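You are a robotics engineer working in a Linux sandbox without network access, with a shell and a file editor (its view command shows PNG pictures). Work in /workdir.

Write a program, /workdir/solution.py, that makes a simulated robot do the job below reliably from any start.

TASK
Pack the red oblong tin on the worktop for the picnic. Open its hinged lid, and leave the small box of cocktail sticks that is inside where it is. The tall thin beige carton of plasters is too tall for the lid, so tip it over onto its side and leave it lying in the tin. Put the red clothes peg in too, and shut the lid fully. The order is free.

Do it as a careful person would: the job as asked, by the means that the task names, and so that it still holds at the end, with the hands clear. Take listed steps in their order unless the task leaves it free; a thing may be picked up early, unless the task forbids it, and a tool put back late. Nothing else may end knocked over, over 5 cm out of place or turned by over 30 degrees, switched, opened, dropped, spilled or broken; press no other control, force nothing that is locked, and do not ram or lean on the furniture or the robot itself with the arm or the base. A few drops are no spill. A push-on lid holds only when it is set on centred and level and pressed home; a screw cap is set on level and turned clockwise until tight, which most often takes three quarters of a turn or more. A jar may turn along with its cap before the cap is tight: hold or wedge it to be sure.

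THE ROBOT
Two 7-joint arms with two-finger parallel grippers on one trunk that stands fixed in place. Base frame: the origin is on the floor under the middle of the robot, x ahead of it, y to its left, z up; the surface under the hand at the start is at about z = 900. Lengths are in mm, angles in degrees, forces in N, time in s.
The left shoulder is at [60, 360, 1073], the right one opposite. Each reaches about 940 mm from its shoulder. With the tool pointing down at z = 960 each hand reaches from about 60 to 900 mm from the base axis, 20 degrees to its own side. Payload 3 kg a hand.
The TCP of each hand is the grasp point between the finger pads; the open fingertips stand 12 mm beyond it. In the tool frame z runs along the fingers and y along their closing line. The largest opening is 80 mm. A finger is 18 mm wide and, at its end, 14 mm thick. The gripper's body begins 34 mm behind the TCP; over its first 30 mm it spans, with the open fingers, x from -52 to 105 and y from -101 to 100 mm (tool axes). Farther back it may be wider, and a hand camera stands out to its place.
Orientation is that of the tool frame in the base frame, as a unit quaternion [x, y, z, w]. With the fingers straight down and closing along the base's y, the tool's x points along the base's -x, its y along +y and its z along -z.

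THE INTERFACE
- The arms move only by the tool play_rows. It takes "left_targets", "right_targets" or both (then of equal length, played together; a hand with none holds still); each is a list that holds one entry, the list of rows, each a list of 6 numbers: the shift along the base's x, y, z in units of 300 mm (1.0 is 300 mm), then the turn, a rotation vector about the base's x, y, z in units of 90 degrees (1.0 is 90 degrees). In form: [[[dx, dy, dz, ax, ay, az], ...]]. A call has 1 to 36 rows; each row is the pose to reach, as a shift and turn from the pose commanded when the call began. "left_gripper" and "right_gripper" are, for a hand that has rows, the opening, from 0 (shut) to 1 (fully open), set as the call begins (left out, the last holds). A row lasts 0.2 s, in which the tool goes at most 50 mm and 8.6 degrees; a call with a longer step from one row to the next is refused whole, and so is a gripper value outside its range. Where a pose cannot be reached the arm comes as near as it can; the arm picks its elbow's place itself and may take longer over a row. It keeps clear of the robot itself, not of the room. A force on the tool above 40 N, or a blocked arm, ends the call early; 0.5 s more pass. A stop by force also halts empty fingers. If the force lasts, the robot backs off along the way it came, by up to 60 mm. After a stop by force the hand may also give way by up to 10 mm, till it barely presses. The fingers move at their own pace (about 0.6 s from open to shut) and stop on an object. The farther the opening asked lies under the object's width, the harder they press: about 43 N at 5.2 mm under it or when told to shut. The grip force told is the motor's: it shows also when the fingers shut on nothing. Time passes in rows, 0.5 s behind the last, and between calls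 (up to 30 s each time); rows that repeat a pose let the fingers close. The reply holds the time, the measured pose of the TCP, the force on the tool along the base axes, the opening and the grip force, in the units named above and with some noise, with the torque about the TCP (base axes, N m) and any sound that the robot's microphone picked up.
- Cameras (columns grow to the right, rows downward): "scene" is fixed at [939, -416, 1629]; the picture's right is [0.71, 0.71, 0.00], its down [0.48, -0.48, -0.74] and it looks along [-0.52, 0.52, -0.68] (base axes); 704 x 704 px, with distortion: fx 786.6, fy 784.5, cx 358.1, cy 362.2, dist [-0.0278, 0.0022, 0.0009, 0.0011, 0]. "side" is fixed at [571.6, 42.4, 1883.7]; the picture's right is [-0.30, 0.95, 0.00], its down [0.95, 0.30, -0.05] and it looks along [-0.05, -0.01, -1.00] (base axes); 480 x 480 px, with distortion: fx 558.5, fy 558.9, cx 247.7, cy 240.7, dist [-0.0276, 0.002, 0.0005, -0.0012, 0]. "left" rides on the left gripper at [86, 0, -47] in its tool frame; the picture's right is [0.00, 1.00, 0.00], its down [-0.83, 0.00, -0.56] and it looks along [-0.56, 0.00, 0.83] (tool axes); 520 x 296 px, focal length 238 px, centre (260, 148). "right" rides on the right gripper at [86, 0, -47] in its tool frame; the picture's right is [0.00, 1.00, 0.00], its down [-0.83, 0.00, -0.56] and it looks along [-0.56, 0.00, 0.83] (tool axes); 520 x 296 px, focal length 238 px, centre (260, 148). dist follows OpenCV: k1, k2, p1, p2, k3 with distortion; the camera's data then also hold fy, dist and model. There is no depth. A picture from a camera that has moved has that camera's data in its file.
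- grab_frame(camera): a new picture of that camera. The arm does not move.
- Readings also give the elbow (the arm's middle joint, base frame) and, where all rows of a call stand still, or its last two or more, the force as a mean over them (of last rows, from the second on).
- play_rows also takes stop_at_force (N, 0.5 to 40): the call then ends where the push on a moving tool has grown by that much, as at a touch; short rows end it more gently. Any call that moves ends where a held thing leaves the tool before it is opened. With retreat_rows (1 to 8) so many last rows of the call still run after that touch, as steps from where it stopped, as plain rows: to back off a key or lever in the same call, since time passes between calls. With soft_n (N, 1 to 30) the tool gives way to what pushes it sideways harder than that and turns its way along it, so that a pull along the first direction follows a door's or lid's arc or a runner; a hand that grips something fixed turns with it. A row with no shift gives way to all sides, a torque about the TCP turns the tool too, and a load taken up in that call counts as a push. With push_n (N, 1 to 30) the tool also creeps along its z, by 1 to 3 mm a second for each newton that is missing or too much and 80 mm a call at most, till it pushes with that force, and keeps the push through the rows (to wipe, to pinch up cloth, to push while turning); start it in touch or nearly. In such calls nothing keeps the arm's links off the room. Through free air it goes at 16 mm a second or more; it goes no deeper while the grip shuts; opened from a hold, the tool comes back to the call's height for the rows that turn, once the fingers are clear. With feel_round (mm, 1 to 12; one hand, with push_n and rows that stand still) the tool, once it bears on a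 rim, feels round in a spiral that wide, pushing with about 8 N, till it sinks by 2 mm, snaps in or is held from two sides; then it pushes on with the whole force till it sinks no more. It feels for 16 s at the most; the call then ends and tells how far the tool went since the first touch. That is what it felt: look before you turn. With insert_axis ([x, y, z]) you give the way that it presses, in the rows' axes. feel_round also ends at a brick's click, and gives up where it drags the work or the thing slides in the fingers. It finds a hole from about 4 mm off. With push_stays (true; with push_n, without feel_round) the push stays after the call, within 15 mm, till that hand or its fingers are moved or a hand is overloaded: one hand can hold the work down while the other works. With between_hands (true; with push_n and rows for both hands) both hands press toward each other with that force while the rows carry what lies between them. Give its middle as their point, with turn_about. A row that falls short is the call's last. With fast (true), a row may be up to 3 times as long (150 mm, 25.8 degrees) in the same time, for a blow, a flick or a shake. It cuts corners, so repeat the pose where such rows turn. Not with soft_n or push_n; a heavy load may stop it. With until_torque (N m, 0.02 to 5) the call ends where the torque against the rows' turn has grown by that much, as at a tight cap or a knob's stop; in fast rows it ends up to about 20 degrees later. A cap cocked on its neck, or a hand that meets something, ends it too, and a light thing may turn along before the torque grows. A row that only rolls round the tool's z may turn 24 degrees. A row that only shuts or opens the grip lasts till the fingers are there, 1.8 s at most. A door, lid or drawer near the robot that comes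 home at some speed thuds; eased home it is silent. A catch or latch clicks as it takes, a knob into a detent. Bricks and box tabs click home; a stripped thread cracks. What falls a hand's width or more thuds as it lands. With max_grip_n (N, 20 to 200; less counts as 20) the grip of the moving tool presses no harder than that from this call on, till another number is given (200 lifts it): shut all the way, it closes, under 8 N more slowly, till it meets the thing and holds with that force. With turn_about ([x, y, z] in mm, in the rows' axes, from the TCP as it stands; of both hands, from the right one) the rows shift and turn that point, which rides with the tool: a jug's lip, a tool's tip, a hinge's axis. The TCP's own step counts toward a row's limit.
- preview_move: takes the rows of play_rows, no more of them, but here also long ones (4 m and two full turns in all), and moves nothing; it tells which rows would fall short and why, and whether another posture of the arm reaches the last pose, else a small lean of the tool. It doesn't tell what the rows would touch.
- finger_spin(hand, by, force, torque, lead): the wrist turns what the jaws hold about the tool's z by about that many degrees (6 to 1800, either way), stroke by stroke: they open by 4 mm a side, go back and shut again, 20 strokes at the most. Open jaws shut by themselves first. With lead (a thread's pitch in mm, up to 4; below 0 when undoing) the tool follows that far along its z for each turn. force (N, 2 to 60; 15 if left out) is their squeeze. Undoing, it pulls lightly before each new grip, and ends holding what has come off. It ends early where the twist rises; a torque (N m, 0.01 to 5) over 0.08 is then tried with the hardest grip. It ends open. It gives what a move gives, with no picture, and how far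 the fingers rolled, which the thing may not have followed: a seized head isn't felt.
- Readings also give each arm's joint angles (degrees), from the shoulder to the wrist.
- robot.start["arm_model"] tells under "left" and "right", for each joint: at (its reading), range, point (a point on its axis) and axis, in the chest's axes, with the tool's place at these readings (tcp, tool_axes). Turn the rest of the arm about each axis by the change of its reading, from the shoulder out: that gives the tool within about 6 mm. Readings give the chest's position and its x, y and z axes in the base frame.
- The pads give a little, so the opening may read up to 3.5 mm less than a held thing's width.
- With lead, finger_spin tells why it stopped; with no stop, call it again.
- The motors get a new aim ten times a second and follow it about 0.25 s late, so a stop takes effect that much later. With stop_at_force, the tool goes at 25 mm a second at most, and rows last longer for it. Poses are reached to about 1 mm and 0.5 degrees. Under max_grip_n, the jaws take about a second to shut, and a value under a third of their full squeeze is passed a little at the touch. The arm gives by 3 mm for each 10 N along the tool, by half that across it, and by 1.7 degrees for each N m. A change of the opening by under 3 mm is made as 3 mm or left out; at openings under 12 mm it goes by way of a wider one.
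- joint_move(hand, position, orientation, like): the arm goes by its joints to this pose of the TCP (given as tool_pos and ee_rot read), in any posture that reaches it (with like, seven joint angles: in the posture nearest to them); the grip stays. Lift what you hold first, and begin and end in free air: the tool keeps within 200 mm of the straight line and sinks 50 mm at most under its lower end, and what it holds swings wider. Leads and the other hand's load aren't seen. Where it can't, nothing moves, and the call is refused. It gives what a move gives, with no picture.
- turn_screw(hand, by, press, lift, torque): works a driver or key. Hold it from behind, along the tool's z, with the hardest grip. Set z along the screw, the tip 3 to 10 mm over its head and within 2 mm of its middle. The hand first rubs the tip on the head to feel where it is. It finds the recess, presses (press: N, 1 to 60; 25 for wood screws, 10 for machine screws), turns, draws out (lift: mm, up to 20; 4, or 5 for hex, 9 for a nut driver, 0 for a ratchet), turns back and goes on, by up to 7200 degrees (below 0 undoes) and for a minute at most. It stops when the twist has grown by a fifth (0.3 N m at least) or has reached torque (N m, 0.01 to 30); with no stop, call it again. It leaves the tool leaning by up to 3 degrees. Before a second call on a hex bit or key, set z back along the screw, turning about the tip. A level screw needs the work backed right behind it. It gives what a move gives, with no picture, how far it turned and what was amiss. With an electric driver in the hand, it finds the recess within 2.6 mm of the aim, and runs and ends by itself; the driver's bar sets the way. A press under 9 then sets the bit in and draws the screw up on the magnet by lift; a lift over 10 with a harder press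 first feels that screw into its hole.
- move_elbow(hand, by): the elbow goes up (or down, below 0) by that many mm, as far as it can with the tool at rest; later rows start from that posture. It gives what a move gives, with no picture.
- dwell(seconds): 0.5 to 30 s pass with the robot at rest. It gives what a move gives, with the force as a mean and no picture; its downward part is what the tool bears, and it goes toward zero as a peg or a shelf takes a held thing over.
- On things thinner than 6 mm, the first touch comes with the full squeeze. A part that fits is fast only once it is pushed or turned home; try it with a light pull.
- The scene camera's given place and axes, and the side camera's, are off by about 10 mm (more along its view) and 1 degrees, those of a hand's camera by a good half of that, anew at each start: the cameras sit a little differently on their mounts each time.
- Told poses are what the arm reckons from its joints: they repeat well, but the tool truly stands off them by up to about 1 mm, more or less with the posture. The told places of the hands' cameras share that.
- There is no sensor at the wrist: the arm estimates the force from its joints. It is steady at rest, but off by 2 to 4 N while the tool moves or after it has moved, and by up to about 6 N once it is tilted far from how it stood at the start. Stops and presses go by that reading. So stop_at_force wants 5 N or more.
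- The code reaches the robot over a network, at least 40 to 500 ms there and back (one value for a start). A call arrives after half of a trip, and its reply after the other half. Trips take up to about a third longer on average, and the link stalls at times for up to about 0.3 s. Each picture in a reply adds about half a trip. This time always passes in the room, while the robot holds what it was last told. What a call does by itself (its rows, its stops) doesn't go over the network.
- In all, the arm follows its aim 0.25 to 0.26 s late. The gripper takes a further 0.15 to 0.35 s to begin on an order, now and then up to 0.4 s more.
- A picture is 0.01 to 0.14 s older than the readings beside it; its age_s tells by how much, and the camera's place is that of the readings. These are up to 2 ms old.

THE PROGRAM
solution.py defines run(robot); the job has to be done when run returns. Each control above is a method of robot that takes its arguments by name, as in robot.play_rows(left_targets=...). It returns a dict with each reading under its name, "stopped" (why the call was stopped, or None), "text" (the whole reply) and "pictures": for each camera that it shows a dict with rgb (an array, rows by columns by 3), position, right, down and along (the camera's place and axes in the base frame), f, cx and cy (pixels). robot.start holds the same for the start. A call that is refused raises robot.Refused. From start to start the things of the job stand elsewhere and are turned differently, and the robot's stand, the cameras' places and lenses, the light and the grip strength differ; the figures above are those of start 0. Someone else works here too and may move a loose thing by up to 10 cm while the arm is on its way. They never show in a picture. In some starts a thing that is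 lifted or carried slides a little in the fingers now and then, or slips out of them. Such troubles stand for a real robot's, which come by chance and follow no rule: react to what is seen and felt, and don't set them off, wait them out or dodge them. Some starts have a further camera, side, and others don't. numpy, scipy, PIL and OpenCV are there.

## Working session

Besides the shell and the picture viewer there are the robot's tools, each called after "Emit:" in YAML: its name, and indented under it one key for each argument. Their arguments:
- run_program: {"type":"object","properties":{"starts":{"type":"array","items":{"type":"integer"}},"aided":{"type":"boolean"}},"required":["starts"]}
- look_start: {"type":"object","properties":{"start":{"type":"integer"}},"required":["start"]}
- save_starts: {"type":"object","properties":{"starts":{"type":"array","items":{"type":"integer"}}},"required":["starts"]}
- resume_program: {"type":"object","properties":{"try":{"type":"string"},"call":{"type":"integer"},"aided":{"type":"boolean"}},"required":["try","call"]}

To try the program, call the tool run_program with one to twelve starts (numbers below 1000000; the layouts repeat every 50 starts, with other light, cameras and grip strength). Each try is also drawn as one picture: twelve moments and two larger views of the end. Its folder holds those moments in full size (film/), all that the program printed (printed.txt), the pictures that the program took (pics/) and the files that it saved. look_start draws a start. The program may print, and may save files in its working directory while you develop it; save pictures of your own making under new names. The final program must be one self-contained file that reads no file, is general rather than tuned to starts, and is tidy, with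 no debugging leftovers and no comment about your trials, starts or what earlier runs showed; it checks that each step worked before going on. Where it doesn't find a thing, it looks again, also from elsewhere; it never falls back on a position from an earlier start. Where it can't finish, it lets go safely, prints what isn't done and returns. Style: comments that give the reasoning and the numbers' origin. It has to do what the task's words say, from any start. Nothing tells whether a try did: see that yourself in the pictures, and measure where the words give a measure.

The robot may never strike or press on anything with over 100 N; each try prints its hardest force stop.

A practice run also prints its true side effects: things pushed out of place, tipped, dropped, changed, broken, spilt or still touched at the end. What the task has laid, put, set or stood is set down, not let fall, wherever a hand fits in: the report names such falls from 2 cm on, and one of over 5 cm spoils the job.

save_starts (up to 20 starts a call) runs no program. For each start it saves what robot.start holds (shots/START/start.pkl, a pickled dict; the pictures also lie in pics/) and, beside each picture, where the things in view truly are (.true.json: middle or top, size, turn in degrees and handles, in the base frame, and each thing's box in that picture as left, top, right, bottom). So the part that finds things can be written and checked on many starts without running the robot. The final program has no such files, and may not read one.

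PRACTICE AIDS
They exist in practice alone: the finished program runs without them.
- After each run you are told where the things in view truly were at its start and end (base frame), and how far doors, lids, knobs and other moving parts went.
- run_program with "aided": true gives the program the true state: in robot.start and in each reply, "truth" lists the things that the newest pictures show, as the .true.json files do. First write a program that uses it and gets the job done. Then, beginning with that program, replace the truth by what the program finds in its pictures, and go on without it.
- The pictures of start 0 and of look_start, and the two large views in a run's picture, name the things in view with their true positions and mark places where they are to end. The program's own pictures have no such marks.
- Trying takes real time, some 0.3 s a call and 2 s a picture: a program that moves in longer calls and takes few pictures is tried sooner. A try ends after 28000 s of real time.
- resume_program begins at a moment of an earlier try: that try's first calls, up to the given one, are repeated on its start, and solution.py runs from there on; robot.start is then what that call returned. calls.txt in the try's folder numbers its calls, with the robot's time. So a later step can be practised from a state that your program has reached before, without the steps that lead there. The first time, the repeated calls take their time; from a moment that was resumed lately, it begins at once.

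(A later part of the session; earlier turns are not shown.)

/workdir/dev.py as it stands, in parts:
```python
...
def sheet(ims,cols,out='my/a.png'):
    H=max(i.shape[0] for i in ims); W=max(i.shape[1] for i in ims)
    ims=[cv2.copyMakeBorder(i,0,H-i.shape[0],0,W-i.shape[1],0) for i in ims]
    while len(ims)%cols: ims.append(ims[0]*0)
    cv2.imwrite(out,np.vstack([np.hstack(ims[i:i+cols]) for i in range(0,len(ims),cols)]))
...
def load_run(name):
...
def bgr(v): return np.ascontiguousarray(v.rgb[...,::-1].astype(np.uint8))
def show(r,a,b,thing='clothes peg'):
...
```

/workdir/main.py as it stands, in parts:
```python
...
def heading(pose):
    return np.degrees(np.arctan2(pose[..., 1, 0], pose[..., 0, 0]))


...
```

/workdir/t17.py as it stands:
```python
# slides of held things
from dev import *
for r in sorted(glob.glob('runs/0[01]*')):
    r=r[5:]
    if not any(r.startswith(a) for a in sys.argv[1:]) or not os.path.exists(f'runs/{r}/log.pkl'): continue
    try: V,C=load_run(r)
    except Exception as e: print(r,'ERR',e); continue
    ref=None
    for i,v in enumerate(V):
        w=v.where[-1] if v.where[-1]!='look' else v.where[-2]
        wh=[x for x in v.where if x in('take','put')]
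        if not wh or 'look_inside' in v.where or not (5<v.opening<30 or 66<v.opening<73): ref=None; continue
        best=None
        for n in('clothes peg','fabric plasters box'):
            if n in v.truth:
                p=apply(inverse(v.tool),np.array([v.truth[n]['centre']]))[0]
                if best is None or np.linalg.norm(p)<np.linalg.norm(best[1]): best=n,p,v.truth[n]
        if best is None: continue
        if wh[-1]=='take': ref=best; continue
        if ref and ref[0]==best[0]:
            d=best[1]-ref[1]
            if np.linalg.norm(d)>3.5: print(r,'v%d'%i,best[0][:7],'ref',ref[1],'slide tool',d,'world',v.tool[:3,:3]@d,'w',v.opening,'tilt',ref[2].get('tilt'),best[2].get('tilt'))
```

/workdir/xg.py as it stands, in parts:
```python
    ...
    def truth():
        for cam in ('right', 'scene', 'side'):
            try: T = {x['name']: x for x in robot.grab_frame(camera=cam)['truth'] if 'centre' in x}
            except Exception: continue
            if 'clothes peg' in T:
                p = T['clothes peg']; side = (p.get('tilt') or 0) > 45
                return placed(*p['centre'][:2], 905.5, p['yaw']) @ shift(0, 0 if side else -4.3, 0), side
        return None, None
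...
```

Emit:
run_program:
  starts: [150,151,152,153,154,155,156,157,158,159,160,161]
  aided: true

```text
start 150: the program ran to its end; ended at 304 s after 143 calls; force stops 0; side effects: none; picture: runs/021_start150/film.png
truly, at the start (base frame, mm): crackers tin lid middle [595.0, -84.0, 985.0], turned to -0.0 degrees (shut 0.0, open 105.0); fabric plasters box middle [614.0, 203.0, 955.0], turned -73.0 degrees; clothes peg middle [568.0, -247.0, 905.0], turned 43.0 degrees; crackers tin middle [595.0, -84.0, 940.0], turned 142.0 degrees; clothes peg jaw middle [573.0, -254.0, 905.0], turned to -0.0 degrees (shut 0.0, open 17.0); egg middle [824.0, -348.0, 931.0], turned 0.0 degrees; juice glass middle [840.0, -220.0, 945.0], turned 0.0 degrees
truly, at the end (base frame, mm): crackers tin lid middle [598.0, -82.0, 985.0], turned to -0.0 degrees (shut 0.0, open 105.0); fabric plasters box middle [626.0, -104.0, 939.0], turned 105.0 degrees; crackers tin top [598.0, -82.0, 904.0], turned 142.0 degrees; clothes peg middle [585.0, -68.0, 909.0], turned 56.0 degrees; crackers tin middle [598.0, -82.0, 940.0], turned 142.0 degrees
truly, parts that move: crackers tin lid turns from 0 (shut) to 105 (open) degrees: -0 at the start, -0 to 104.4 on the way, -0 at the end; clothes peg jaw turns from 0 (shut) to 17 (open) degrees: -0 at the start, -0 to -0 on the way, -0 at the end; linen top drawer slides from 0 (shut) to 380 (open) mm: 0 at the start, 0 to 0 on the way, 0 at the end; linen second drawer slides from 0 (shut) to 380 (open) mm: 0 at the start, 0 to 0 on the way, 0 at the end

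start 151: the program ran to its end; ended at 314 s after 143 calls; force stops 0; side effects: none; picture: runs/021_start151/film.png
truly, at the start (base frame, mm): crackers tin lid middle [702.0, 23.0, 985.0], turned to -0.0 degrees (shut 0.0, open 105.0); fabric plasters box middle [697.0, 380.0, 955.0], turned -98.0 degrees; clothes peg middle [740.0, -244.0, 905.0], turned 20.0 degrees; crackers tin middle [703.0, 23.0, 940.0], turned -85.0 degrees; clothes peg jaw middle [741.0, -252.0, 905.0], turned to -0.0 degrees (shut 0.0, open 17.0); egg middle [824.0, -298.0, 931.0], turned 0.0 degrees; egg middle [824.0, -350.0, 931.0], turned 0.0 degrees; juice glass middle [840.0, -170.0, 945.0], turned 0.0 degrees; egg middle [824.0, -402.0, 931.0], turned 0.0 degrees; egg middle [876.0, -298.0, 931.0], turned 0.0 degrees; egg middle [876.0, -350.0, 931.0], turned 0.0 degrees; egg tray middle [850.0, -350.0, 921.0], turned -90.0 degrees
truly, at the end (base frame, mm): crackers tin lid middle [702.0, 23.0, 985.0], turned to -0.0 degrees (shut 0.0, open 105.0); fabric plasters box middle [698.0, 59.0, 939.0], turned 54.0 degrees; clothes peg middle [699.0, 5.0, 909.0], turned -170.0 degrees; crackers tin middle [702.0, 23.0, 940.0], turned -85.0 degrees
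truly, parts that move: crackers tin lid turns from 0 (shut) to 105 (open) degrees: -0 at the start, -0 to 104.3 on the way, -0 at the end; clothes peg jaw turns from 0 (shut) to 17 (open) degrees: -0 at the start, -0 to -0 on the way, -0 at the end; coffee mill crank turns from 0 (shut) to 360 (open) degrees: 0 at the start, 0 to 0 on the way, 0 at the end; coffee mill drawer slides from 0 (shut) to 75 (open) mm: -0 at the start, -0 to -0 on the way, -0 at the end; egg boiler switch turns from 0 (shut) to 30 (open) degrees: -0 at the start, -0 to -0 on the way, -0 at the end; linen top drawer slides from 0 (shut) to 380 (open) mm: 0 at the start, 0 to 0 on the way, 0 at the end; milk frother button slides from 0 (shut) to 3 (open) mm: -0 at the start, -0 to -0 on the way, -0 at the end; linen second drawer slides from 0 (shut) to 380 (open) mm: 0 at the start, 0 to 0 on the way, 0 at the end

start 152: the program ran to its end; ended at 416 s after 179 calls; force stops 0; side effects: none; picture: runs/021_start152/film.png
truly, at the start (base frame, mm): crackers tin lid middle [626.0, -15.0, 985.0], turned to -0.0 degrees (shut 0.0, open 105.0); fabric plasters box middle [649.0, 372.0, 955.0], turned -113.0 degrees; clothes peg middle [618.0, -165.0, 905.0], turned -28.0 degrees; crackers tin middle [626.0, -14.0, 940.0], turned -6.0 degrees; clothes peg jaw middle [613.0, -172.0, 905.0], turned to -0.0 degrees (shut 0.0, open 17.0); juice glass middle [840.0, -170.0, 945.0], turned 0.0 degrees; egg middle [824.0, -298.0, 931.0], turned 0.0 degrees; milk jug middle [840.0, 252.0, 955.0], turned 130.0 degrees; egg middle [824.0, -350.0, 931.0], turned 0.0 degrees
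truly, at the end (base frame, mm): crackers tin lid middle [625.0, -19.0, 985.0], turned to -0.0 degrees (shut 0.0, open 105.0); fabric plasters box middle [590.0, -16.0, 939.0], turned 99.0 degrees; clothes peg middle [641.0, -24.0, 909.0], turned -93.0 degrees; crackers tin middle [625.0, -18.0, 940.0], turned -6.0 degrees
truly, parts that move: crackers tin lid turns from 0 (shut) to 105 (open) degrees: -0 at the start, -0 to 105 on the way, -0 at the end; clothes peg jaw turns from 0 (shut) to 17 (open) degrees: -0 at the start, -0 to -0 on the way, -0 at the end; coffee mill crank turns from 0 (shut) to 360 (open) degrees: 0 at the start, 0 to 0 on the way, 0 at the end; coffee mill drawer slides from 0 (shut) to 75 (open) mm: -0 at the start, -0 to -0 on the way, -0 at the end; egg boiler switch turns from 0 (shut) to 30 (open) degrees: -0 at the start, -0 to -0 on the way, -0 at the end; egg boiler lid turns from 0 (shut) to 92 (open) degrees: -0 at the start, -0 to -0 on the way, -0 at the end; tub drawer slides from 0 (shut) to 380 (open) mm: 0 at the start, 0 to 0 on the way, 0 at the end
Looking again: the right hand met something or lost what it held.

start 153: the program ran to its end; ended at 446 s after 156 calls; force stops 0; side effects: clothes peg was dropped, not set down; clothes peg was let fall 25 cm into its place; picture: runs/021_start153/film.png
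truly, at the start (base frame, mm): crackers tin lid middle [698.0, -177.0, 985.0], turned to -0.0 degrees (shut 0.0, open 105.0); fabric plasters box middle [741.0, 234.0, 955.0], turned 167.0 degrees; clothes peg middle [786.0, -332.0, 905.0], turned -106.0 degrees; crackers tin middle [698.0, -178.0, 940.0], turned 157.0 degrees; clothes peg jaw middle [778.0, -329.0, 905.0], turned to -0.0 degrees (shut 0.0, open 17.0)
truly, at the end (base frame, mm): crackers tin lid middle [700.0, -173.0, 985.0], turned to -0.0 degrees (shut 0.0, open 105.0); fabric plasters box middle [678.0, -164.0, 939.0], turned 100.0 degrees; crackers tin top [700.0, -174.0, 904.0], turned 156.0 degrees; clothes peg middle [719.0, -165.0, 909.0], turned 77.0 degrees; crackers tin middle [700.0, -174.0, 940.0], turned 156.0 degrees
truly, parts that move: crackers tin lid turns from 0 (shut) to 105 (open) degrees: -0 at the start, -0 to 105 on the way, -0 at the end; clothes peg jaw turns from 0 (shut) to 17 (open) degrees: -0 at the start, -0 to -0 on the way, -0 at the end; linen top drawer slides from 0 (shut) to 380 (open) mm: 0 at the start, 0 to 0 on the way, 0 at the end; baking drawer slides from 0 (shut) to 380 (open) mm: 0 at the start, 0 to 0 on the way, 0 at the end; milk frother button slides from 0 (shut) to 3 (open) mm: -0 at the start, -0 to -0 on the way, -0 at the end; coffee mill drawer slides from 0 (shut) to 75 (open) mm: -0 at the start, -0 to -0 on the way, -0 at the end
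Looking again: the right hand met something or lost what it held.

start 154: the program ran to its end; ended at 314 s after 124 calls; force stops 0; side effects: none; picture: runs/021_start154/film.png
truly, at the start (base frame, mm): crackers tin lid middle [565.0, -116.0, 985.0], turned to -0.0 degrees (shut 0.0, open 105.0); fabric plasters box middle [634.0, 457.0, 955.0], turned 78.0 degrees; clothes peg middle [648.0, -279.0, 905.0], turned 87.0 degrees; crackers tin middle [566.0, -116.0, 940.0], turned -74.0 degrees; clothes peg jaw middle [656.0, -280.0, 905.0], turned to -0.0 degrees (shut 0.0, open 17.0)
truly, at the end (base frame, mm): crackers tin lid middle [560.0, -114.0, 985.0], turned to -0.0 degrees (shut 0.0, open 105.0); fabric plasters box middle [551.0, -81.0, 939.0], turned -151.0 degrees; clothes peg middle [553.0, -133.0, 909.0], turned 20.0 degrees; crackers tin middle [560.0, -114.0, 940.0], turned -75.0 degrees
truly, parts that move: crackers tin lid turns from 0 (shut) to 105 (open) degrees: -0 at the start, -0 to 105 on the way, -0 at the end; clothes peg jaw turns from 0 (shut) to 17 (open) degrees: -0 at the start, -0 to -0 on the way, -0 at the end; coffee mill crank turns from 0 (shut) to 360 (open) degrees: 0 at the start, 0 to 0 on the way, 0 at the end; coffee mill drawer slides from 0 (shut) to 75 (open) mm: -0 at the start, -0 to -0 on the way, -0 at the end; egg boiler switch turns from 0 (shut) to 30 (open) degrees: -0 at the start, -0 to -0 on the way, -0 at the end; baking drawer slides from 0 (shut) to 380 (open) mm: 0 at the start, 0 to 0 on the way, 0 at the end; milk frother button slides from 0 (shut) to 3 (open) mm: -0 at the start, -0 to -0 on the way, -0 at the end; linen top drawer slides from 0 (shut) to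 380 (open) mm: 0 at the start, 0 to 0 on the way, 0 at the end

start 155: the program ran to its end; ended at 469 s after 183 calls; force stops 0; side effects: none; picture: runs/021_start155/film.png
truly, at the start (base frame, mm): crackers tin lid middle [589.0, 23.0, 985.0], turned to -0.0 degrees (shut 0.0, open 105.0); fabric plasters box middle [711.0, 309.0, 955.0], turned 14.0 degrees; clothes peg middle [600.0, -167.0, 905.0], turned 140.0 degrees; crackers tin middle [590.0, 23.0, 940.0], turned -81.0 degrees; milk jug middle [840.0, 252.0, 955.0], turned 130.0 degrees; clothes peg jaw middle [606.0, -161.0, 905.0], turned to -0.0 degrees (shut 0.0, open 17.0)
truly, at the end (base frame, mm): crackers tin lid middle [586.0, 22.0, 985.0], turned to -0.0 degrees (shut 0.0, open 105.0); fabric plasters box middle [581.0, 57.0, 939.0], turned 58.0 degrees; clothes peg middle [584.0, 2.0, 909.0], turned -169.0 degrees; crackers tin middle [587.0, 22.0, 940.0], turned -81.0 degrees
truly, parts that move: crackers tin lid turns from 0 (shut) to 105 (open) degrees: -0 at the start, -0 to 105 on the way, -0 at the end; clothes peg jaw turns from 0 (shut) to 17 (open) degrees: -0 at the start, -0 to -0 on the way, -0 at the end; coffee mill crank turns from 0 (shut) to 360 (open) degrees: 0 at the start, 0 to 0 on the way, 0 at the end; coffee mill drawer slides from 0 (shut) to 75 (open) mm: -0 at the start, -0 to -0 on the way, -0 at the end; egg boiler switch turns from 0 (shut) to 30 (open) degrees: -0 at the start, -0 to -0 on the way, -0 at the end; milk frother button slides from 0 (shut) to 3 (open) mm: -0 at the start, -0 to -0 on the way, -0 at the end
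Looking again: the left hand didn't get where it was sent.
Looking again: the left hand met something or lost what it held.

start 156: the program ran to its end; ended at 373 s after 162 calls; force stops 0; side effects: none; picture: runs/021_start156/film.png
truly, at the start (base frame, mm): crackers tin lid middle [707.0, 174.0, 985.0], turned to -0.0 degrees (shut 0.0, open 105.0); fabric plasters box middle [670.0, 381.0, 955.0], turned 44.0 degrees; clothes peg middle [710.0, -153.0, 905.0], turned -157.0 degrees; crackers tin middle [707.0, 175.0, 940.0], turned 6.0 degrees
truly, at the end (base frame, mm): crackers tin lid middle [703.0, 170.0, 985.0], turned to -0.0 degrees (shut 0.0, open 105.0); fabric plasters box middle [670.0, 168.0, 939.0], turned 125.0 degrees; clothes peg middle [723.0, 164.0, 909.0], turned 96.0 degrees; crackers tin middle [703.0, 171.0, 940.0], turned 4.0 degrees
truly, parts that move: crackers tin lid turns from 0 (shut) to 105 (open) degrees: -0 at the start, -0 to 105 on the way, -0 at the end; clothes peg jaw turns from 0 (shut) to 17 (open) degrees: -0 at the start, -0 to -0 on the way, -0 at the end; linen top drawer slides from 0 (shut) to 380 (open) mm: 0 at the start, 0 to 0 on the way, 0 at the end; egg boiler switch turns from 0 (shut) to 30 (open) degrees: -0 at the start, -0 to -0 on the way, -0 at the end; baking drawer slides from 0 (shut) to 380 (open) mm: 0 at the start, 0 to 0 on the way, 0 at the end; milk frother button slides from 0 (shut) to 3 (open) mm: -0 at the start, -0 to -0 on the way, -0 at the end; coffee mill drawer slides from 0 (shut) to 75 (open) mm: -0 at the start, -0 to -0 on the way, -0 at the end; tub drawer slides from 0 (shut) to 380 (open) mm: 0 at the start, 0 to 0 on the way, 0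 at the end

start 157: the program ran to its end; ended at 500 s after 218 calls; force stops 0; side effects: none; picture: runs/021_start157/film.png
truly, at the start (base frame, mm): crackers tin lid middle [656.0, -19.0, 985.0], turned to -0.0 degrees (shut 0.0, open 105.0); fabric plasters box middle [694.0, 260.0, 955.0], turned -172.0 degrees; clothes peg middle [780.0, -189.0, 905.0], turned -70.0 degrees; crackers tin middle [656.0, -20.0, 940.0], turned 167.0 degrees
truly, at the end (base frame, mm): crackers tin lid middle [658.0, -15.0, 985.0], turned to -0.0 degrees (shut 0.0, open 105.0); fabric plasters box middle [693.0, -22.0, 939.0], turned -83.0 degrees; crackers tin top [658.0, -16.0, 904.0], turned 167.0 degrees; clothes peg middle [643.0, -7.0, 909.0], turned 77.0 degrees; crackers tin middle [658.0, -16.0, 940.0], turned 167.0 degrees
truly, parts that move: crackers tin lid turns from 0 (shut) to 105 (open) degrees: -0 at the start, -0 to 102.7 on the way, -0 at the end; clothes peg jaw turns from 0 (shut) to 17 (open) degrees: -0 at the start, -0 to -0 on the way, -0 at the end; linen top drawer slides from 0 (shut) to 380 (open) mm: 0 at the start, 0 to 0 on the way, 0 at the end; baking drawer slides from 0 (shut) to 380 (open) mm: 0 at the start, 0 to 0 on the way, 0 at the end; milk frother button slides from 0 (shut) to 3 (open) mm: -0 at the start, -0 to -0 on the way, -0 at the end; coffee mill drawer slides from 0 (shut) to 75 (open) mm: -0 at the start, -0 to -0 on the way, -0 at the end; linen second drawer slides from 0 (shut) to 380 (open) mm: 0 at the start, 0 to 0 on the way, 0 at the end; coffee mill crank turns from 0 (shut) to 360 (open) degrees: 0 at the start, 0 to 0 on the way, 0 at the end
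Looking again: the left hand met something or lost what it held.

start 158: the program ran to its end; ended at 299 s after 138 calls; force stops 0; side effects: none; picture: runs/021_start158/film.png
truly, at the start (base frame, mm): crackers tin lid middle [627.0, 70.0, 985.0], turned to -0.0 degrees (shut 0.0, open 105.0); fabric plasters box middle [675.0, 474.0, 955.0], turned -83.0 degrees; clothes peg middle [728.0, -306.0, 905.0], turned 88.0 degrees; crackers tin middle [628.0, 70.0, 940.0], turned -56.0 degrees
truly, at the end (base frame, mm): crackers tin lid middle [625.0, 68.0, 985.0], turned to -0.0 degrees (shut 0.0, open 105.0); fabric plasters box middle [608.0, 97.0, 939.0], turned -105.0 degrees; clothes peg middle [625.0, 47.0, 909.0], turned 39.0 degrees; crackers tin middle [626.0, 68.0, 940.0], turned -57.0 degrees
truly, parts that move: crackers tin lid turns from 0 (shut) to 105 (open) degrees: -0 at the start, -0 to 105 on the way, -0 at the end; coffee mill crank turns from 0 (shut) to 360 (open) degrees: 0 at the start, 0 to 0 on the way, 0 at the end; coffee mill drawer slides from 0 (shut) to 75 (open) mm: -0 at the start, -0 to -0 on the way, -0 at the end; clothes peg jaw turns from 0 (shut) to 17 (open) degrees: -0 at the start, -0 to -0 on the way, -0 at the end; egg boiler switch turns from 0 (shut) to 30 (open) degrees: -0 at the start, -0 to -0 on the way, -0 at the end; baking drawer slides from 0 (shut) to 380 (open) mm: 0 at the start, 0 to 0 on the way, 0 at the end; milk frother button slides from 0 (shut) to 3 (open) mm: -0 at the start, -0 to -0 on the way, -0 at the end; linen top drawer slides from 0 (shut) to 380 (open) mm: 0 at the start, 0 to 0 on the way, 0 at the end

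start 159: the program ran to its end; ended at 455 s after 198 calls; force stops 0; side effects: none; picture: runs/021_start159/film.png
truly, at the start (base frame, mm): crackers tin lid middle [563.0, -197.0, 985.0], turned to -0.0 degrees (shut 0.0, open 105.0); fabric plasters box middle [687.0, 196.0, 955.0], turned -63.0 degrees; clothes peg middle [575.0, -425.0, 905.0], turned 75.0 degrees; crackers tin middle [562.0, -197.0, 940.0], turned 84.0 degrees; clothes peg jaw middle [583.0, -428.0, 905.0], turned to -0.0 degrees (shut 0.0, open 17.0)
truly, at the end (base frame, mm): crackers tin lid middle [568.0, -199.0, 985.0], turned to -0.0 degrees (shut 0.0, open 105.0); fabric plasters box middle [562.0, -234.0, 939.0], turned -157.0 degrees; crackers tin top [567.0, -199.0, 904.0], turned 83.0 degrees; clothes peg middle [585.0, -178.0, 909.0], turned -4.0 degrees; crackers tin middle [567.0, -199.0, 940.0], turned 83.0 degrees
truly, parts that move: crackers tin lid turns from 0 (shut) to 105 (open) degrees: -0 at the start, -0 to 104.9 on the way, -0 at the end; clothes peg jaw turns from 0 (shut) to 17 (open) degrees: -0 at the start, -0 to -0 on the way, -0 at the end; coffee mill drawer slides from 0 (shut) to 75 (open) mm: -0 at the start, -0 to -0 on the way, -0 at the end; egg boiler switch turns from 0 (shut) to 30 (open) degrees: -0 at the start, -0 to -0 on the way, -0 at the end; baking drawer slides from 0 (shut) to 380 (open) mm: 0 at the start, 0 to 0 on the way, 0 at the end; linen top drawer slides from 0 (shut) to 380 (open) mm: 0 at the start, 0 to 0 on the way, 0 at the end; tub drawer slides from 0 (shut) to 380 (open) mm: 0 at the start, 0 to 0 on the way, 0 at the end; egg boiler lid turns from 0 (shut) to 92 (open) degrees: -0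 at the start, -0 to -0 on the way, -0 at the end
Looking again: the peg isn't in the fingers as it should be.

start 160: the program ran to its end; ended at 636 s after 230 calls; force stops 0; side effects: clothes peg was let fall 3 cm into its place; picture: runs/021_start160/film.png
truly, at the start (base frame, mm): crackers tin lid middle [683.0, -53.0, 985.0], turned to -0.0 degrees (shut 0.0, open 105.0); fabric plasters box middle [573.0, 234.0, 955.0], turned -129.0 degrees; clothes peg middle [543.0, -160.0, 905.0], turned 142.0 degrees; crackers tin middle [682.0, -53.0, 940.0], turned 105.0 degrees; egg middle [824.0, -298.0, 931.0], turned 0.0 degrees; egg middle [824.0, -350.0, 931.0], turned 0.0 degrees; clothes peg jaw middle [549.0, -153.0, 905.0], turned to -0.0 degrees (shut 0.0, open 17.0); egg middle [824.0, -402.0, 931.0], turned 0.0 degrees; juice glass middle [840.0, -170.0, 945.0], turned 0.0 degrees; egg middle [876.0, -298.0, 931.0], turned 0.0 degrees; egg middle [876.0, -350.0, 931.0], turned 0.0 degrees; egg tray middle [850.0, -350.0, 921.0], turned -90.0 degrees; tumbler middle [830.0, -530.0, 955.0], turned 0.0 degrees
truly, at the end (base frame, mm): crackers tin lid middle [680.0, -54.0, 985.0], turned to -0.0 degrees (shut 0.0, open 105.0); fabric plasters box middle [674.0, -32.0, 939.0], turned 40.0 degrees; clothes peg middle [707.0, -74.0, 915.0], turned -165.0 degrees; crackers tin middle [680.0, -54.0, 940.0], turned 105.0 degrees
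truly, parts that move: crackers tin lid turns from 0 (shut) to 105 (open) degrees: -0 at the start, -0 to 105 on the way, -0 at the end; clothes peg jaw turns from 0 (shut) to 17 (open) degrees: -0 at the start, -0 to -0 on the way, -0 at the end; coffee mill drawer slides from 0 (shut) to 75 (open) mm: -0 at the start, -0 to -0 on the way, -0 at the end; egg boiler switch turns from 0 (shut) to 30 (open) degrees: -0 at the start, -0 to -0 on the way, -0 at the end; linen top drawer slides from 0 (shut) to 380 (open) mm: 0 at the start, 0 to 0 on the way, 0 at the end; baking drawer slides from 0 (shut) to 380 (open) mm: 0 at the start, 0 to 0 on the way, 0 at the end; linen second drawer slides from 0 (shut) to 380 (open) mm: 0 at the start, 0 to 0 on the way, 0 at the end; egg boiler lid turns from 0 (shut) to 92 (open) degrees: -0 at the start, -0 to -0 on the way, -0 at the end
Looking again: the carton met something on its way down.
Looking again: the right hand met something or lost what it held.

start 161: the program ran to its end; ended at 442 s after 178 calls; force stops 0; side effects: none; picture: runs/021_start161/film.png
truly, at the start (base frame, mm): crackers tin lid middle [598.0, 67.0, 985.0], turned to -0.0 degrees (shut 0.0, open 105.0); fabric plasters box middle [728.0, 255.0, 955.0], turned 72.0 degrees; clothes peg middle [605.0, -121.0, 905.0], turned -157.0 degrees; crackers tin middle [597.0, 67.0, 940.0], turned 97.0 degrees; clothes peg jaw middle [602.0, -113.0, 905.0], turned to -0.0 degrees (shut 0.0, open 17.0); yellow mug middle [826.0, 458.0, 948.0], turned 150.0 degrees; milk jug middle [840.0, 252.0, 955.0], turned 130.0 degrees; juice glass middle [840.0, -170.0, 945.0], turned 0.0 degrees
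truly, at the end (base frame, mm): crackers tin lid middle [599.0, 68.0, 985.0], turned to -0.0 degrees (shut 0.0, open 105.0); fabric plasters box middle [602.0, 33.0, 939.0], turned -130.0 degrees; crackers tin top [599.0, 67.0, 904.0], turned 97.0 degrees; clothes peg middle [612.0, 91.0, 909.0], turned 12.0 degrees; crackers tin middle [599.0, 67.0, 940.0], turned 97.0 degrees
truly, parts that move: crackers tin lid turns from 0 (shut) to 105 (open) degrees: -0 at the start, -0 to 105 on the way, -0 at the end; clothes peg jaw turns from 0 (shut) to 17 (open) degrees: -0 at the start, -0 to -0 on the way, -0 at the end; coffee mill drawer slides from 0 (shut) to 75 (open) mm: -0 at the start, -0 to -0 on the way, -0 at the end; egg boiler switch turns from 0 (shut) to 30 (open) degrees: -0 at the start, -0 to -0 on the way, -0 at the end; linen top drawer slides from 0 (shut) to 380 (open) mm: 0 at the start, 0 to 0 on the way, 0 at the end; baking drawer slides from 0 (shut) to 380 (open) mm: 0 at the start, 0 to 0 on the way, 0 at the end; milk frother button slides from 0 (shut) to 3 (open) mm: -0 at the start, -0 to -0 on the way, -0 at the end; linen second drawer slides from 0 (shut) to 380 (open) mm: 0 at the start, 0 to 0 on the way, 0 at the end
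Looking again: the peg isn't in the fingers as it should be.
```

```bash
cd /workdir; python3 t18.py 020 021; python3 t17.py 021; for s in 155 160; do grep -B6 MISHAP runs/021_start$s/log.txt | cut -c1-250; echo; done; grep -h "move\|MISHAP" runs/021_start153/log.txt | cut -c1-200;  for s in 159 161; do grep -B3 MISHAP runs/021_start$s/log.txt | cut -c1-150; done
```

```text
021_start152 5 carries
   #2 clothes t9.7 d289 at [ 573. -397.  956.] edge 57 moved [-16.   6.] = 17 z905
021_start153 4 carries
   #3 clothes t12.8 d379 at [ 680. -264. 1164.] edge 124 moved [39. 99.] = 107 z909
021_start155 4 carries
   #1 fabric  t17.8 d863 at [ 667. -321.  964.] edge 151 moved [-14.   5.] = 15 z935
021_start157 7 carries
   #6 fabric  t3.5 d123 at [ 716.  121. 1058.] edge 148 moved [  6. -13.] = 14 z935
021_start160 6 carries
   #5 clothes t4.6 d116 at [ 585. -206. 1022.] edge 71 moved [ 34. -41.] = 54 z911
73
   35 v7 tin (589.7 22.9 900.0|-171.6 p-0.0) 0.00 0.63
   35 v7 carton (711.2 308.6 955.0|14.2 p-0.0)h110 0.62
   35 v7 peg (602.4 -163.7 905.5|140.2 p-0.0)h11 0.68
   35 v7 lettering [None 0.02]
   70 v7 move carton left (666.0 280.0 935.0|61.1 p90.0) 10.00 (666.0 320.0 955.0|90.0 p15.0)
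   75 v7 call 24  {'left hand out of reach, approached as far as the arm can': 'row 2 (row 2: joint 6 at its end (1 is at the shoulder); short by 7.0 mm and 1.0 degrees)'}
   76 v7 MISHAP the left hand didn't get where it was sent
--
  121 v15 lettering [None 0.02]
  156 v15 move carton left (666.0 -320.0 935.0|128.6 p90.0) 10.00 (629.0 -304.7 955.0|-22.5 p-75.0)
  165 v16 carton (712.2 308.9 955.0|13.8 p-0.0)h110 0.81 (708.3 308.0 955.0|14.2 p-0.0)h110 0.70
  174 v17 width 24.40 25
  176 v18 width 24.40 25
  189 v18 call 63 STOP {}
  194 v18 MISHAP the left hand met something or lost what it held

  260 v25 call 101 STOP {}
  263 v25 put short 76.32 STOP
  268 v26 width 24.50 25
  280 v27 width 24.50 25
  280 v27 call 110 STOP {}
  282 v27 put short 2.63 STOP
  289 v27 MISHAP the carton met something on its way down
--
  438 v41 inside carton (674.2 -30.5 939.0|14.7 p-0.0)h70 0.78 (0.1 23.7 39.0|0.0 p-0.0)
  446 v41 move peg right (706.3 -74.6 943.5|-165.3 p20.0) 0 (729.5 -68.5 962.4|-165.3 p-6.0)
  453 v42 peg (590.5 -203.3 905.5|111.7 p-0.0)h11 0.76 (590.5 -203.3 905.5|111.7 p-0.0)h11 0.76
  462 v43 width 10.30 10
  465 v44 width 10.30 10
  465 v44 call 168 STOP {}
  469 v44 MISHAP the right hand met something or lost what it held

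   79 v7 move carton left (706.0 0.0 935.0|-45.0 p-90.0) 10.00 (677.7 28.3 955.0|-45.0 p-75.0)
  133 v12 move peg right (721.0 -360.0 905.5|45.0 p-0.0) 60.00 (721.0 -360.0 913.2|-45.0 p0.0)
  231 v20 move peg right (683.0 -144.8 943.5|-113.5 p20.0) 0 (692.5 -122.9 962.4|-113.5 p-6.0)
  290 v23 MISHAP the right hand met something or lost what it held
  371 v32 move carton right (677.6 -164.6 939.0|66.3 p-0.0) 23.00 (692.1 -131.7 959.0|-113.7 p-10.0)
  195 v20 move peg right (577.1 -181.5 928.2|-7.2 p33.0) 0 (558.2 -179.1 952.1|-7.2 p7.0)
  201 v21 peg (622.0 -361.0 905.5|135.4 p-0.0)h11 0.74 (621.9 -360.9 905.5|135.4 p-0.0)h11 0.74
  210 v22 width 0.00 10
  217 v22 MISHAP the peg isn't in the fingers as it should be
  217 v20 move peg right (616.6 87.6 928.2|6.7 p33.0) 0 (597.6 85.4 952.1|6.7 p7.0)
  222 v21 peg (622.0 -120.8 905.5|136.2 p-0.0)h11 0.75 (622.1 -121.0 905.5|136.2 p-0.0)h11 0.74
  231 v22 width 0.00 10
  238 v22 MISHAP the peg isn't in the fingers as it should be
```

```bash
cd /workdir; python3 - <<'E'
from dev import *
r='021_start155'; V,C=load_run(r); show(r,18,26,'fabric plasters box')
for n in range(18,26):
    o=C[n][2]
    if 'left_joint angles' in o: print(n+1,o['left_joint angles'],o['left_ee_rot'])
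    elif C[n][0]=='preview_move': print(n+1,o['text'][:300])
r='021_start160'; V,C=load_run(r); show(r,V[22].call,V[26].call,'crackers tin')
for i in (24,25,26): print({k:(v['centre'],v['yaw'],v.get('tilt')) for k,v in V[i].truth.items() if k in('crackers tin','fabric plasters box','crackers tin lid')})
print(V[25].scene.tin[:3,3],heading(V[25].scene.tin),V[26].scene.tin[:3,3],heading(V[26].scene.tin))
ims=[bgr(V[25]),bgr(V[26])]
for r in('021_start159','021_start161'):
    V,C=load_run(r); show(r,V[21].call,V[22].call); ims.append(bgr(V[22]))
sheet(ims,2)
E
grep -A8 "v20 inside" runs/021_start160/log.txt | cut -c1-170;  grep -B8 "v25 call" runs/021_start160/log.txt | cut -c1-170
```

```text
021_start155
  18 r 15 1.0 t 34.9 [650.2, -219.9, 1170.8] F [0.0, 2.5, 0.4] w 80.0  
  19 look v7 [([711.0, 309.0, 955.0], 14.0, 0)]
  20 r 20 1.0 t 69.7 [429.2, -488.4, 1245.8] F [0.2, 1.6, -0.3] w 80.0  
  21 r 1 1.0 t 70.5 [420.4, -499.8, 1250.1] F [-0.5, 2.2, -1.0] w 80.0  
  23 l 20 0.75 t 75.2 [566.9, 298.7, 1104.3] F [-3.2, 1.5, 0.9] w 60.1  
  24 l 3 0.75 t 76.4 [609.5, 289.7, 1083.3] F [-2.6, -0.7, 1.9] w 60.1  
  25 l 20 1.0 t 81.0 [600.1, 230.3, 1137.4] F [-2.3, -0.2, -0.9] w 80.0  
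  26 l 14 1.0 t 84.4 [590.2, 159.9, 1199.8] F [0.6, 3.5, -0.9] w 80.0  
20 [-15.0, -30.3, -4.6, 122.1, -2.2, 88.3, -64.0] [0.384, 0.923, -0.002, -0.001]
21 [-15.0, -30.3, -4.6, 122.1, -2.2, 88.3, -64.0] [0.384, 0.923, -0.002, -0.001]
22 every row is in reach
23 [-66.8, -48.2, 64.4, 156.2, -38.6, -25.2, -86.8] [0.812, 0.23, 0.536, 0.016]
24 [-79.4, -47.2, 87.0, 153.0, 0.1, -32.9, -120.8] [0.792, 0.163, 0.588, -0.028]
25 [-59.6, -45.2, 70.8, 134.7, 45.2, 31.8, -42.5] [0.23, 0.914, 0.159, 0.293]
26 [-85.2, -44.8, 76.6, 95.4, 43.2, 95.5, 46.3] [-0.462, 0.887, 0.003, 0.0]
021_start160
  88 look v22 [([686.0, -53.0, 940.0], 104.0, 0)]
  89 l 14 stop t 237.9 [671.4, 116.3, 957.7] F [2.4, 2.1, 2.1] w 60.0  
  90 l 3 stop t 239.3 [671.5, 116.5, 955.3] F [0.9, -0.1, 3.1] w 60.0  
  91 l 8 max_ 0.0 t 243.4 [671.5, 116.5, 955.5] F [0.8, -0.1, 3.3] w 24.5  
  92 look v23 [([686.0, -53.0, 940.0], 104.0, 0)]
  93 l 4 stop t 245.4 [671.5, 116.0, 964.2] F [0.3, 0.1, 1.5] w 24.5 row 4 (left hand): the force on the tool changed  
  94 l 8 max_ 0.0 t 247.8 [671.5, 116.2, 963.7] F [0.5, 0.1, 1.0] w 24.5  
  95 look v24 [([686.0, -53.0, 940.0], 104.0, 0)]
  96 l 5 t 250.5 [671.3, 116.3, 1069.0] F [1.8, 1.3, -2.4] w 24.5  
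  97 l 20 t 255.3 [677.0, 32.5, 1068.9] F [-0.3, 2.3, -0.1] w 24.5  
  98 l 15 t 259.2 [679.1, -28.7, 1068.5] F [1.0, 1.3, 0.9] w 24.5  
  99 l 1 t 260.2 [679.8, -29.1, 1060.1] F [1.8, 1.7, 0.0] w 24.5  
  100 look v25 [([686.0, -53.0, 940.0], 104.0, 0)]
  101 l 20 stop t 263.1 [679.9, -29.2, 1035.0] F [2.1, 1.0, 0.7] w 24.5 row 7 (left hand): the force on the tool changed  
  102 l 6 stop t 265.1 [679.7, -28.7, 1060.0] F [1.6, 1.0, -1.3] w 24.5  
  103 l 8 max_ 0.0 t 267.6 [679.8, -28.6, 1059.9] F [1.6, 1.0, -1.3] w 24.5  
  104 look v26 [([680.0, -54.0, 940.0], 105.0, 0)]
  202 v21 inside sticks (670.9 9.9 916.5|14.2 p-0.0)h25 0.76 (1.0 63.9 16.5|-0.2 p-0.0)
  228 v21 move carton left (679.8 -29.0 939.0|14.4 p-0.0) 0.00 (679.8 -29.0 959.0|14.4 p-0.0)
  234 v22 carton (671.5 116.5 935.0|158.0 p-0.0)h70 0.64 (671.3 116.5 935.0|158.0 p-0.0)h70 0.64
  243 v23 width 24.50 25
  243 v23 call 93 STOP {}
  248 v24 width 24.50 25
  260 v25 width 24.50 25
  260 v25 tin (686.3 -51.7 900.0|14.4 p-0.0) 101.00 0.52
  260 v25 call 101 STOP {}Traceback (most recent call last):
  File "<stdin>", line 8, in <module>
KeyError: 'yaw'
```

View /workdir/my/a.png

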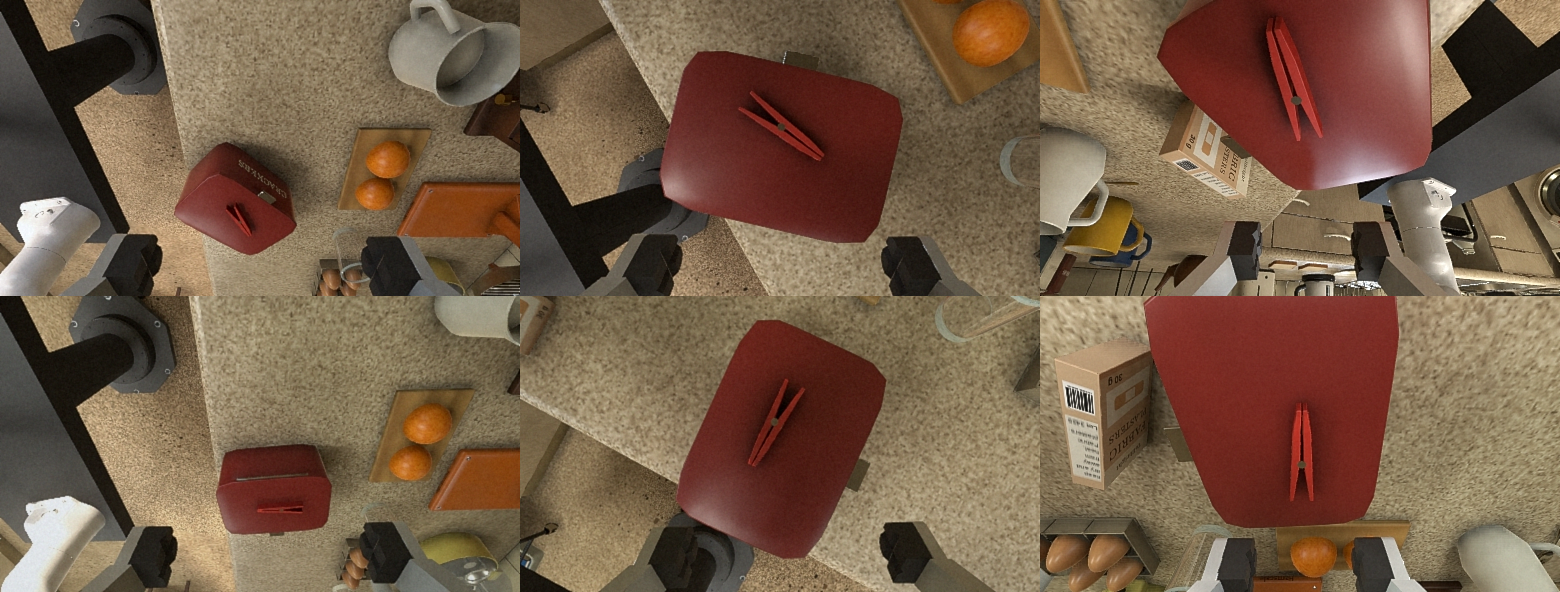

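```bash
cd /workdir; ls; wc -l parts/*.py; cat parts/10_base.py parts/20_things.py
```

```text
build.sh
dev.py
ed.py
gt.py
main.py
mont.py
my
parts
pics
plan_all.sh
runs
shots
sim_all.sh
solution.py
start0
summ.py
t1.py
t10.py
t11.py
t12.py
t13.py
t14.py
t15.py
t16.py
t17.py
t18.py
t19.py
t2.py
t3.py
t4.py
t5.py
t6.py
t7.py
t8.py
t9.py
tail.py
tail_lid.py
tile.py
x1.py
x2.py
x3.py
x4.py
x5.py
x_lib.py
xg.py
xl.py
   78 parts/10_base.py
   50 parts/20_things.py
  172 parts/30_view.py
  142 parts/40_find.py
  139 parts/50_arm.py
  372 parts/60_plan.py
   97 parts/70_robot.py
  383 parts/80_job.py
 1433 total
"""Pack the picnic tin: carton of plasters on its side, clothes peg, lid shut."""
import itertools
from collections import namedtuple

import cv2
import numpy as np
from scipy import ndimage
from scipy.optimize import least_squares
from scipy.spatial.transform import Rotation

X, Y, Z = np.eye(3)
TOP = 900.0                     # the worktop's height, from the task
SIDE = {"left": 1, "right": -1}


class Mishap(Exception):
    """A step went wrong; after a fresh look it is tried again."""


class GiveUp(Exception):
    """A step can't be done; the message says which."""


# ---------------------------------------------------------------- geometry
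# A pose is a 4 x 4 matrix in mm. These functions also take and give stacks.

inverse = np.linalg.inv


def shift(x=0.0, y=0.0, z=0.0):
    place = np.stack(np.broadcast_arrays(x, y, z), -1)
    pose = np.tile(np.eye(4), (*place.shape[:-1], 1, 1))
    pose[..., :3, 3] = place
    return pose


def turn(axis, degrees):
    shape = np.shape(degrees)
    pose = shift(np.zeros(shape))
    rotation = Rotation.from_rotvec(np.outer(np.radians(degrees), axis))
    pose[..., :3, :3] = rotation.as_matrix().reshape(*shape, 3, 3)
    return pose


def placed(x, y, z, yaw):
    return shift(x, y, z) @ turn(Z, yaw)


def heading(pose):
    return np.degrees(np.arctan2(pose[..., 1, 0], pose[..., 0, 0]))


def apply(pose, points):
    return points @ np.swapaxes(pose[..., :3, :3], -1, -2) + pose[..., None, :3, 3]


def unit(v):
    return v / np.maximum(np.linalg.norm(v, axis=-1, keepdims=True), 1e-9)


def grid(*axes):
    return np.array(list(itertools.product(*axes)), float)


def cuboid(size):
    return grid(*[(-s / 2, s / 2) for s in size])


def prism(quarter, low, high):
    """Corners of an upright prism, from a quarter of its symmetric outline."""
    return np.array([(x * i, y * j, z) for x, y in quarter for i, j, z in grid((-1, 1), (-1, 1), (low, high))])


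def mismatch(a, b, points):
    """How far the points lie apart at most between two poses."""
    return np.linalg.norm(apply(a, points) - apply(b, points), axis=-1).max(-1)


# ------------------------------------------------------------ the things
# Sizes are measured on the things; where they stand is always found afresh.

# The tin's frame lies on the worktop under its middle, with x toward the tab.
TIN_OUTLINE = [(65, 45), (64, 63), (59.5, 80.5), (41.5, 89), (20, 90)]
RIM, LID_TOP, FLOOR = 80.0, 88.5, 4.0
ON_LID = TOP + LID_TOP + 1.5    # with a margin, as the fingers must not press on the lid
BODY, LID = prism(TIN_OUTLINE, 0, RIM), prism(TIN_OUTLINE, RIM, LID_TOP)
HINGE = shift(-65.5, 0, 82)
TAB = (12, 28, 4)
STEEP = 68.0                    # up to this angle, a pull on the tab is mostly upward
AJAR = 90.0                     # a lid under this angle overhangs the tin
OPEN = 104.0                    # the hinge's stop is at 105 degrees

# A loose thing's frame lies at its middle, with z up and y along the line on
# which the fingers shut. The carton's size thus tells how it stands.
UPRIGHT, ON_SIDE, FLAT = (70, 25, 110), (110, 25, 70), (110, 70, 25)
STICKS = (75, 40, 25)
PEG = (72, 17, 11)              # x runs from the jaws to the spread handles
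PEG_SHAPE = np.array([(x, y * j, z) for x, y in ((-36, 3.2), (-15, 6.2), (36, 8.5))
                      for j, z in grid((-1, 1), (-5.5, 5.5))])

Thing = namedtuple("Thing", "pose size")


def lid_pose(tin, angle):
    return tin @ HINGE @ turn(-Y, angle) @ inverse(HINGE)


def shape_of(size):
    return PEG_SHAPE if size == PEG else cuboid(size)


def solid(thing):
    return apply(thing.pose, shape_of(thing.size))


def base_of(thing):
    return solid(thing)[:, 2].min()


def settled(thing):
    """How a thing that is let go in this pose comes to rest: on its lowest face."""
    pose, size = thing
    yaw = heading(pose @ turn(Z, 90)) - 90
    if size != PEG and abs(pose[2, 0]) > 0.7:       # tipped about y
        size, yaw = (UPRIGHT, yaw + 90) if size == FLAT else (ON_SIDE, yaw)
    return Thing(placed(*pose[:2, 3], base_of(thing) + size[2] / 2, yaw), size)
```

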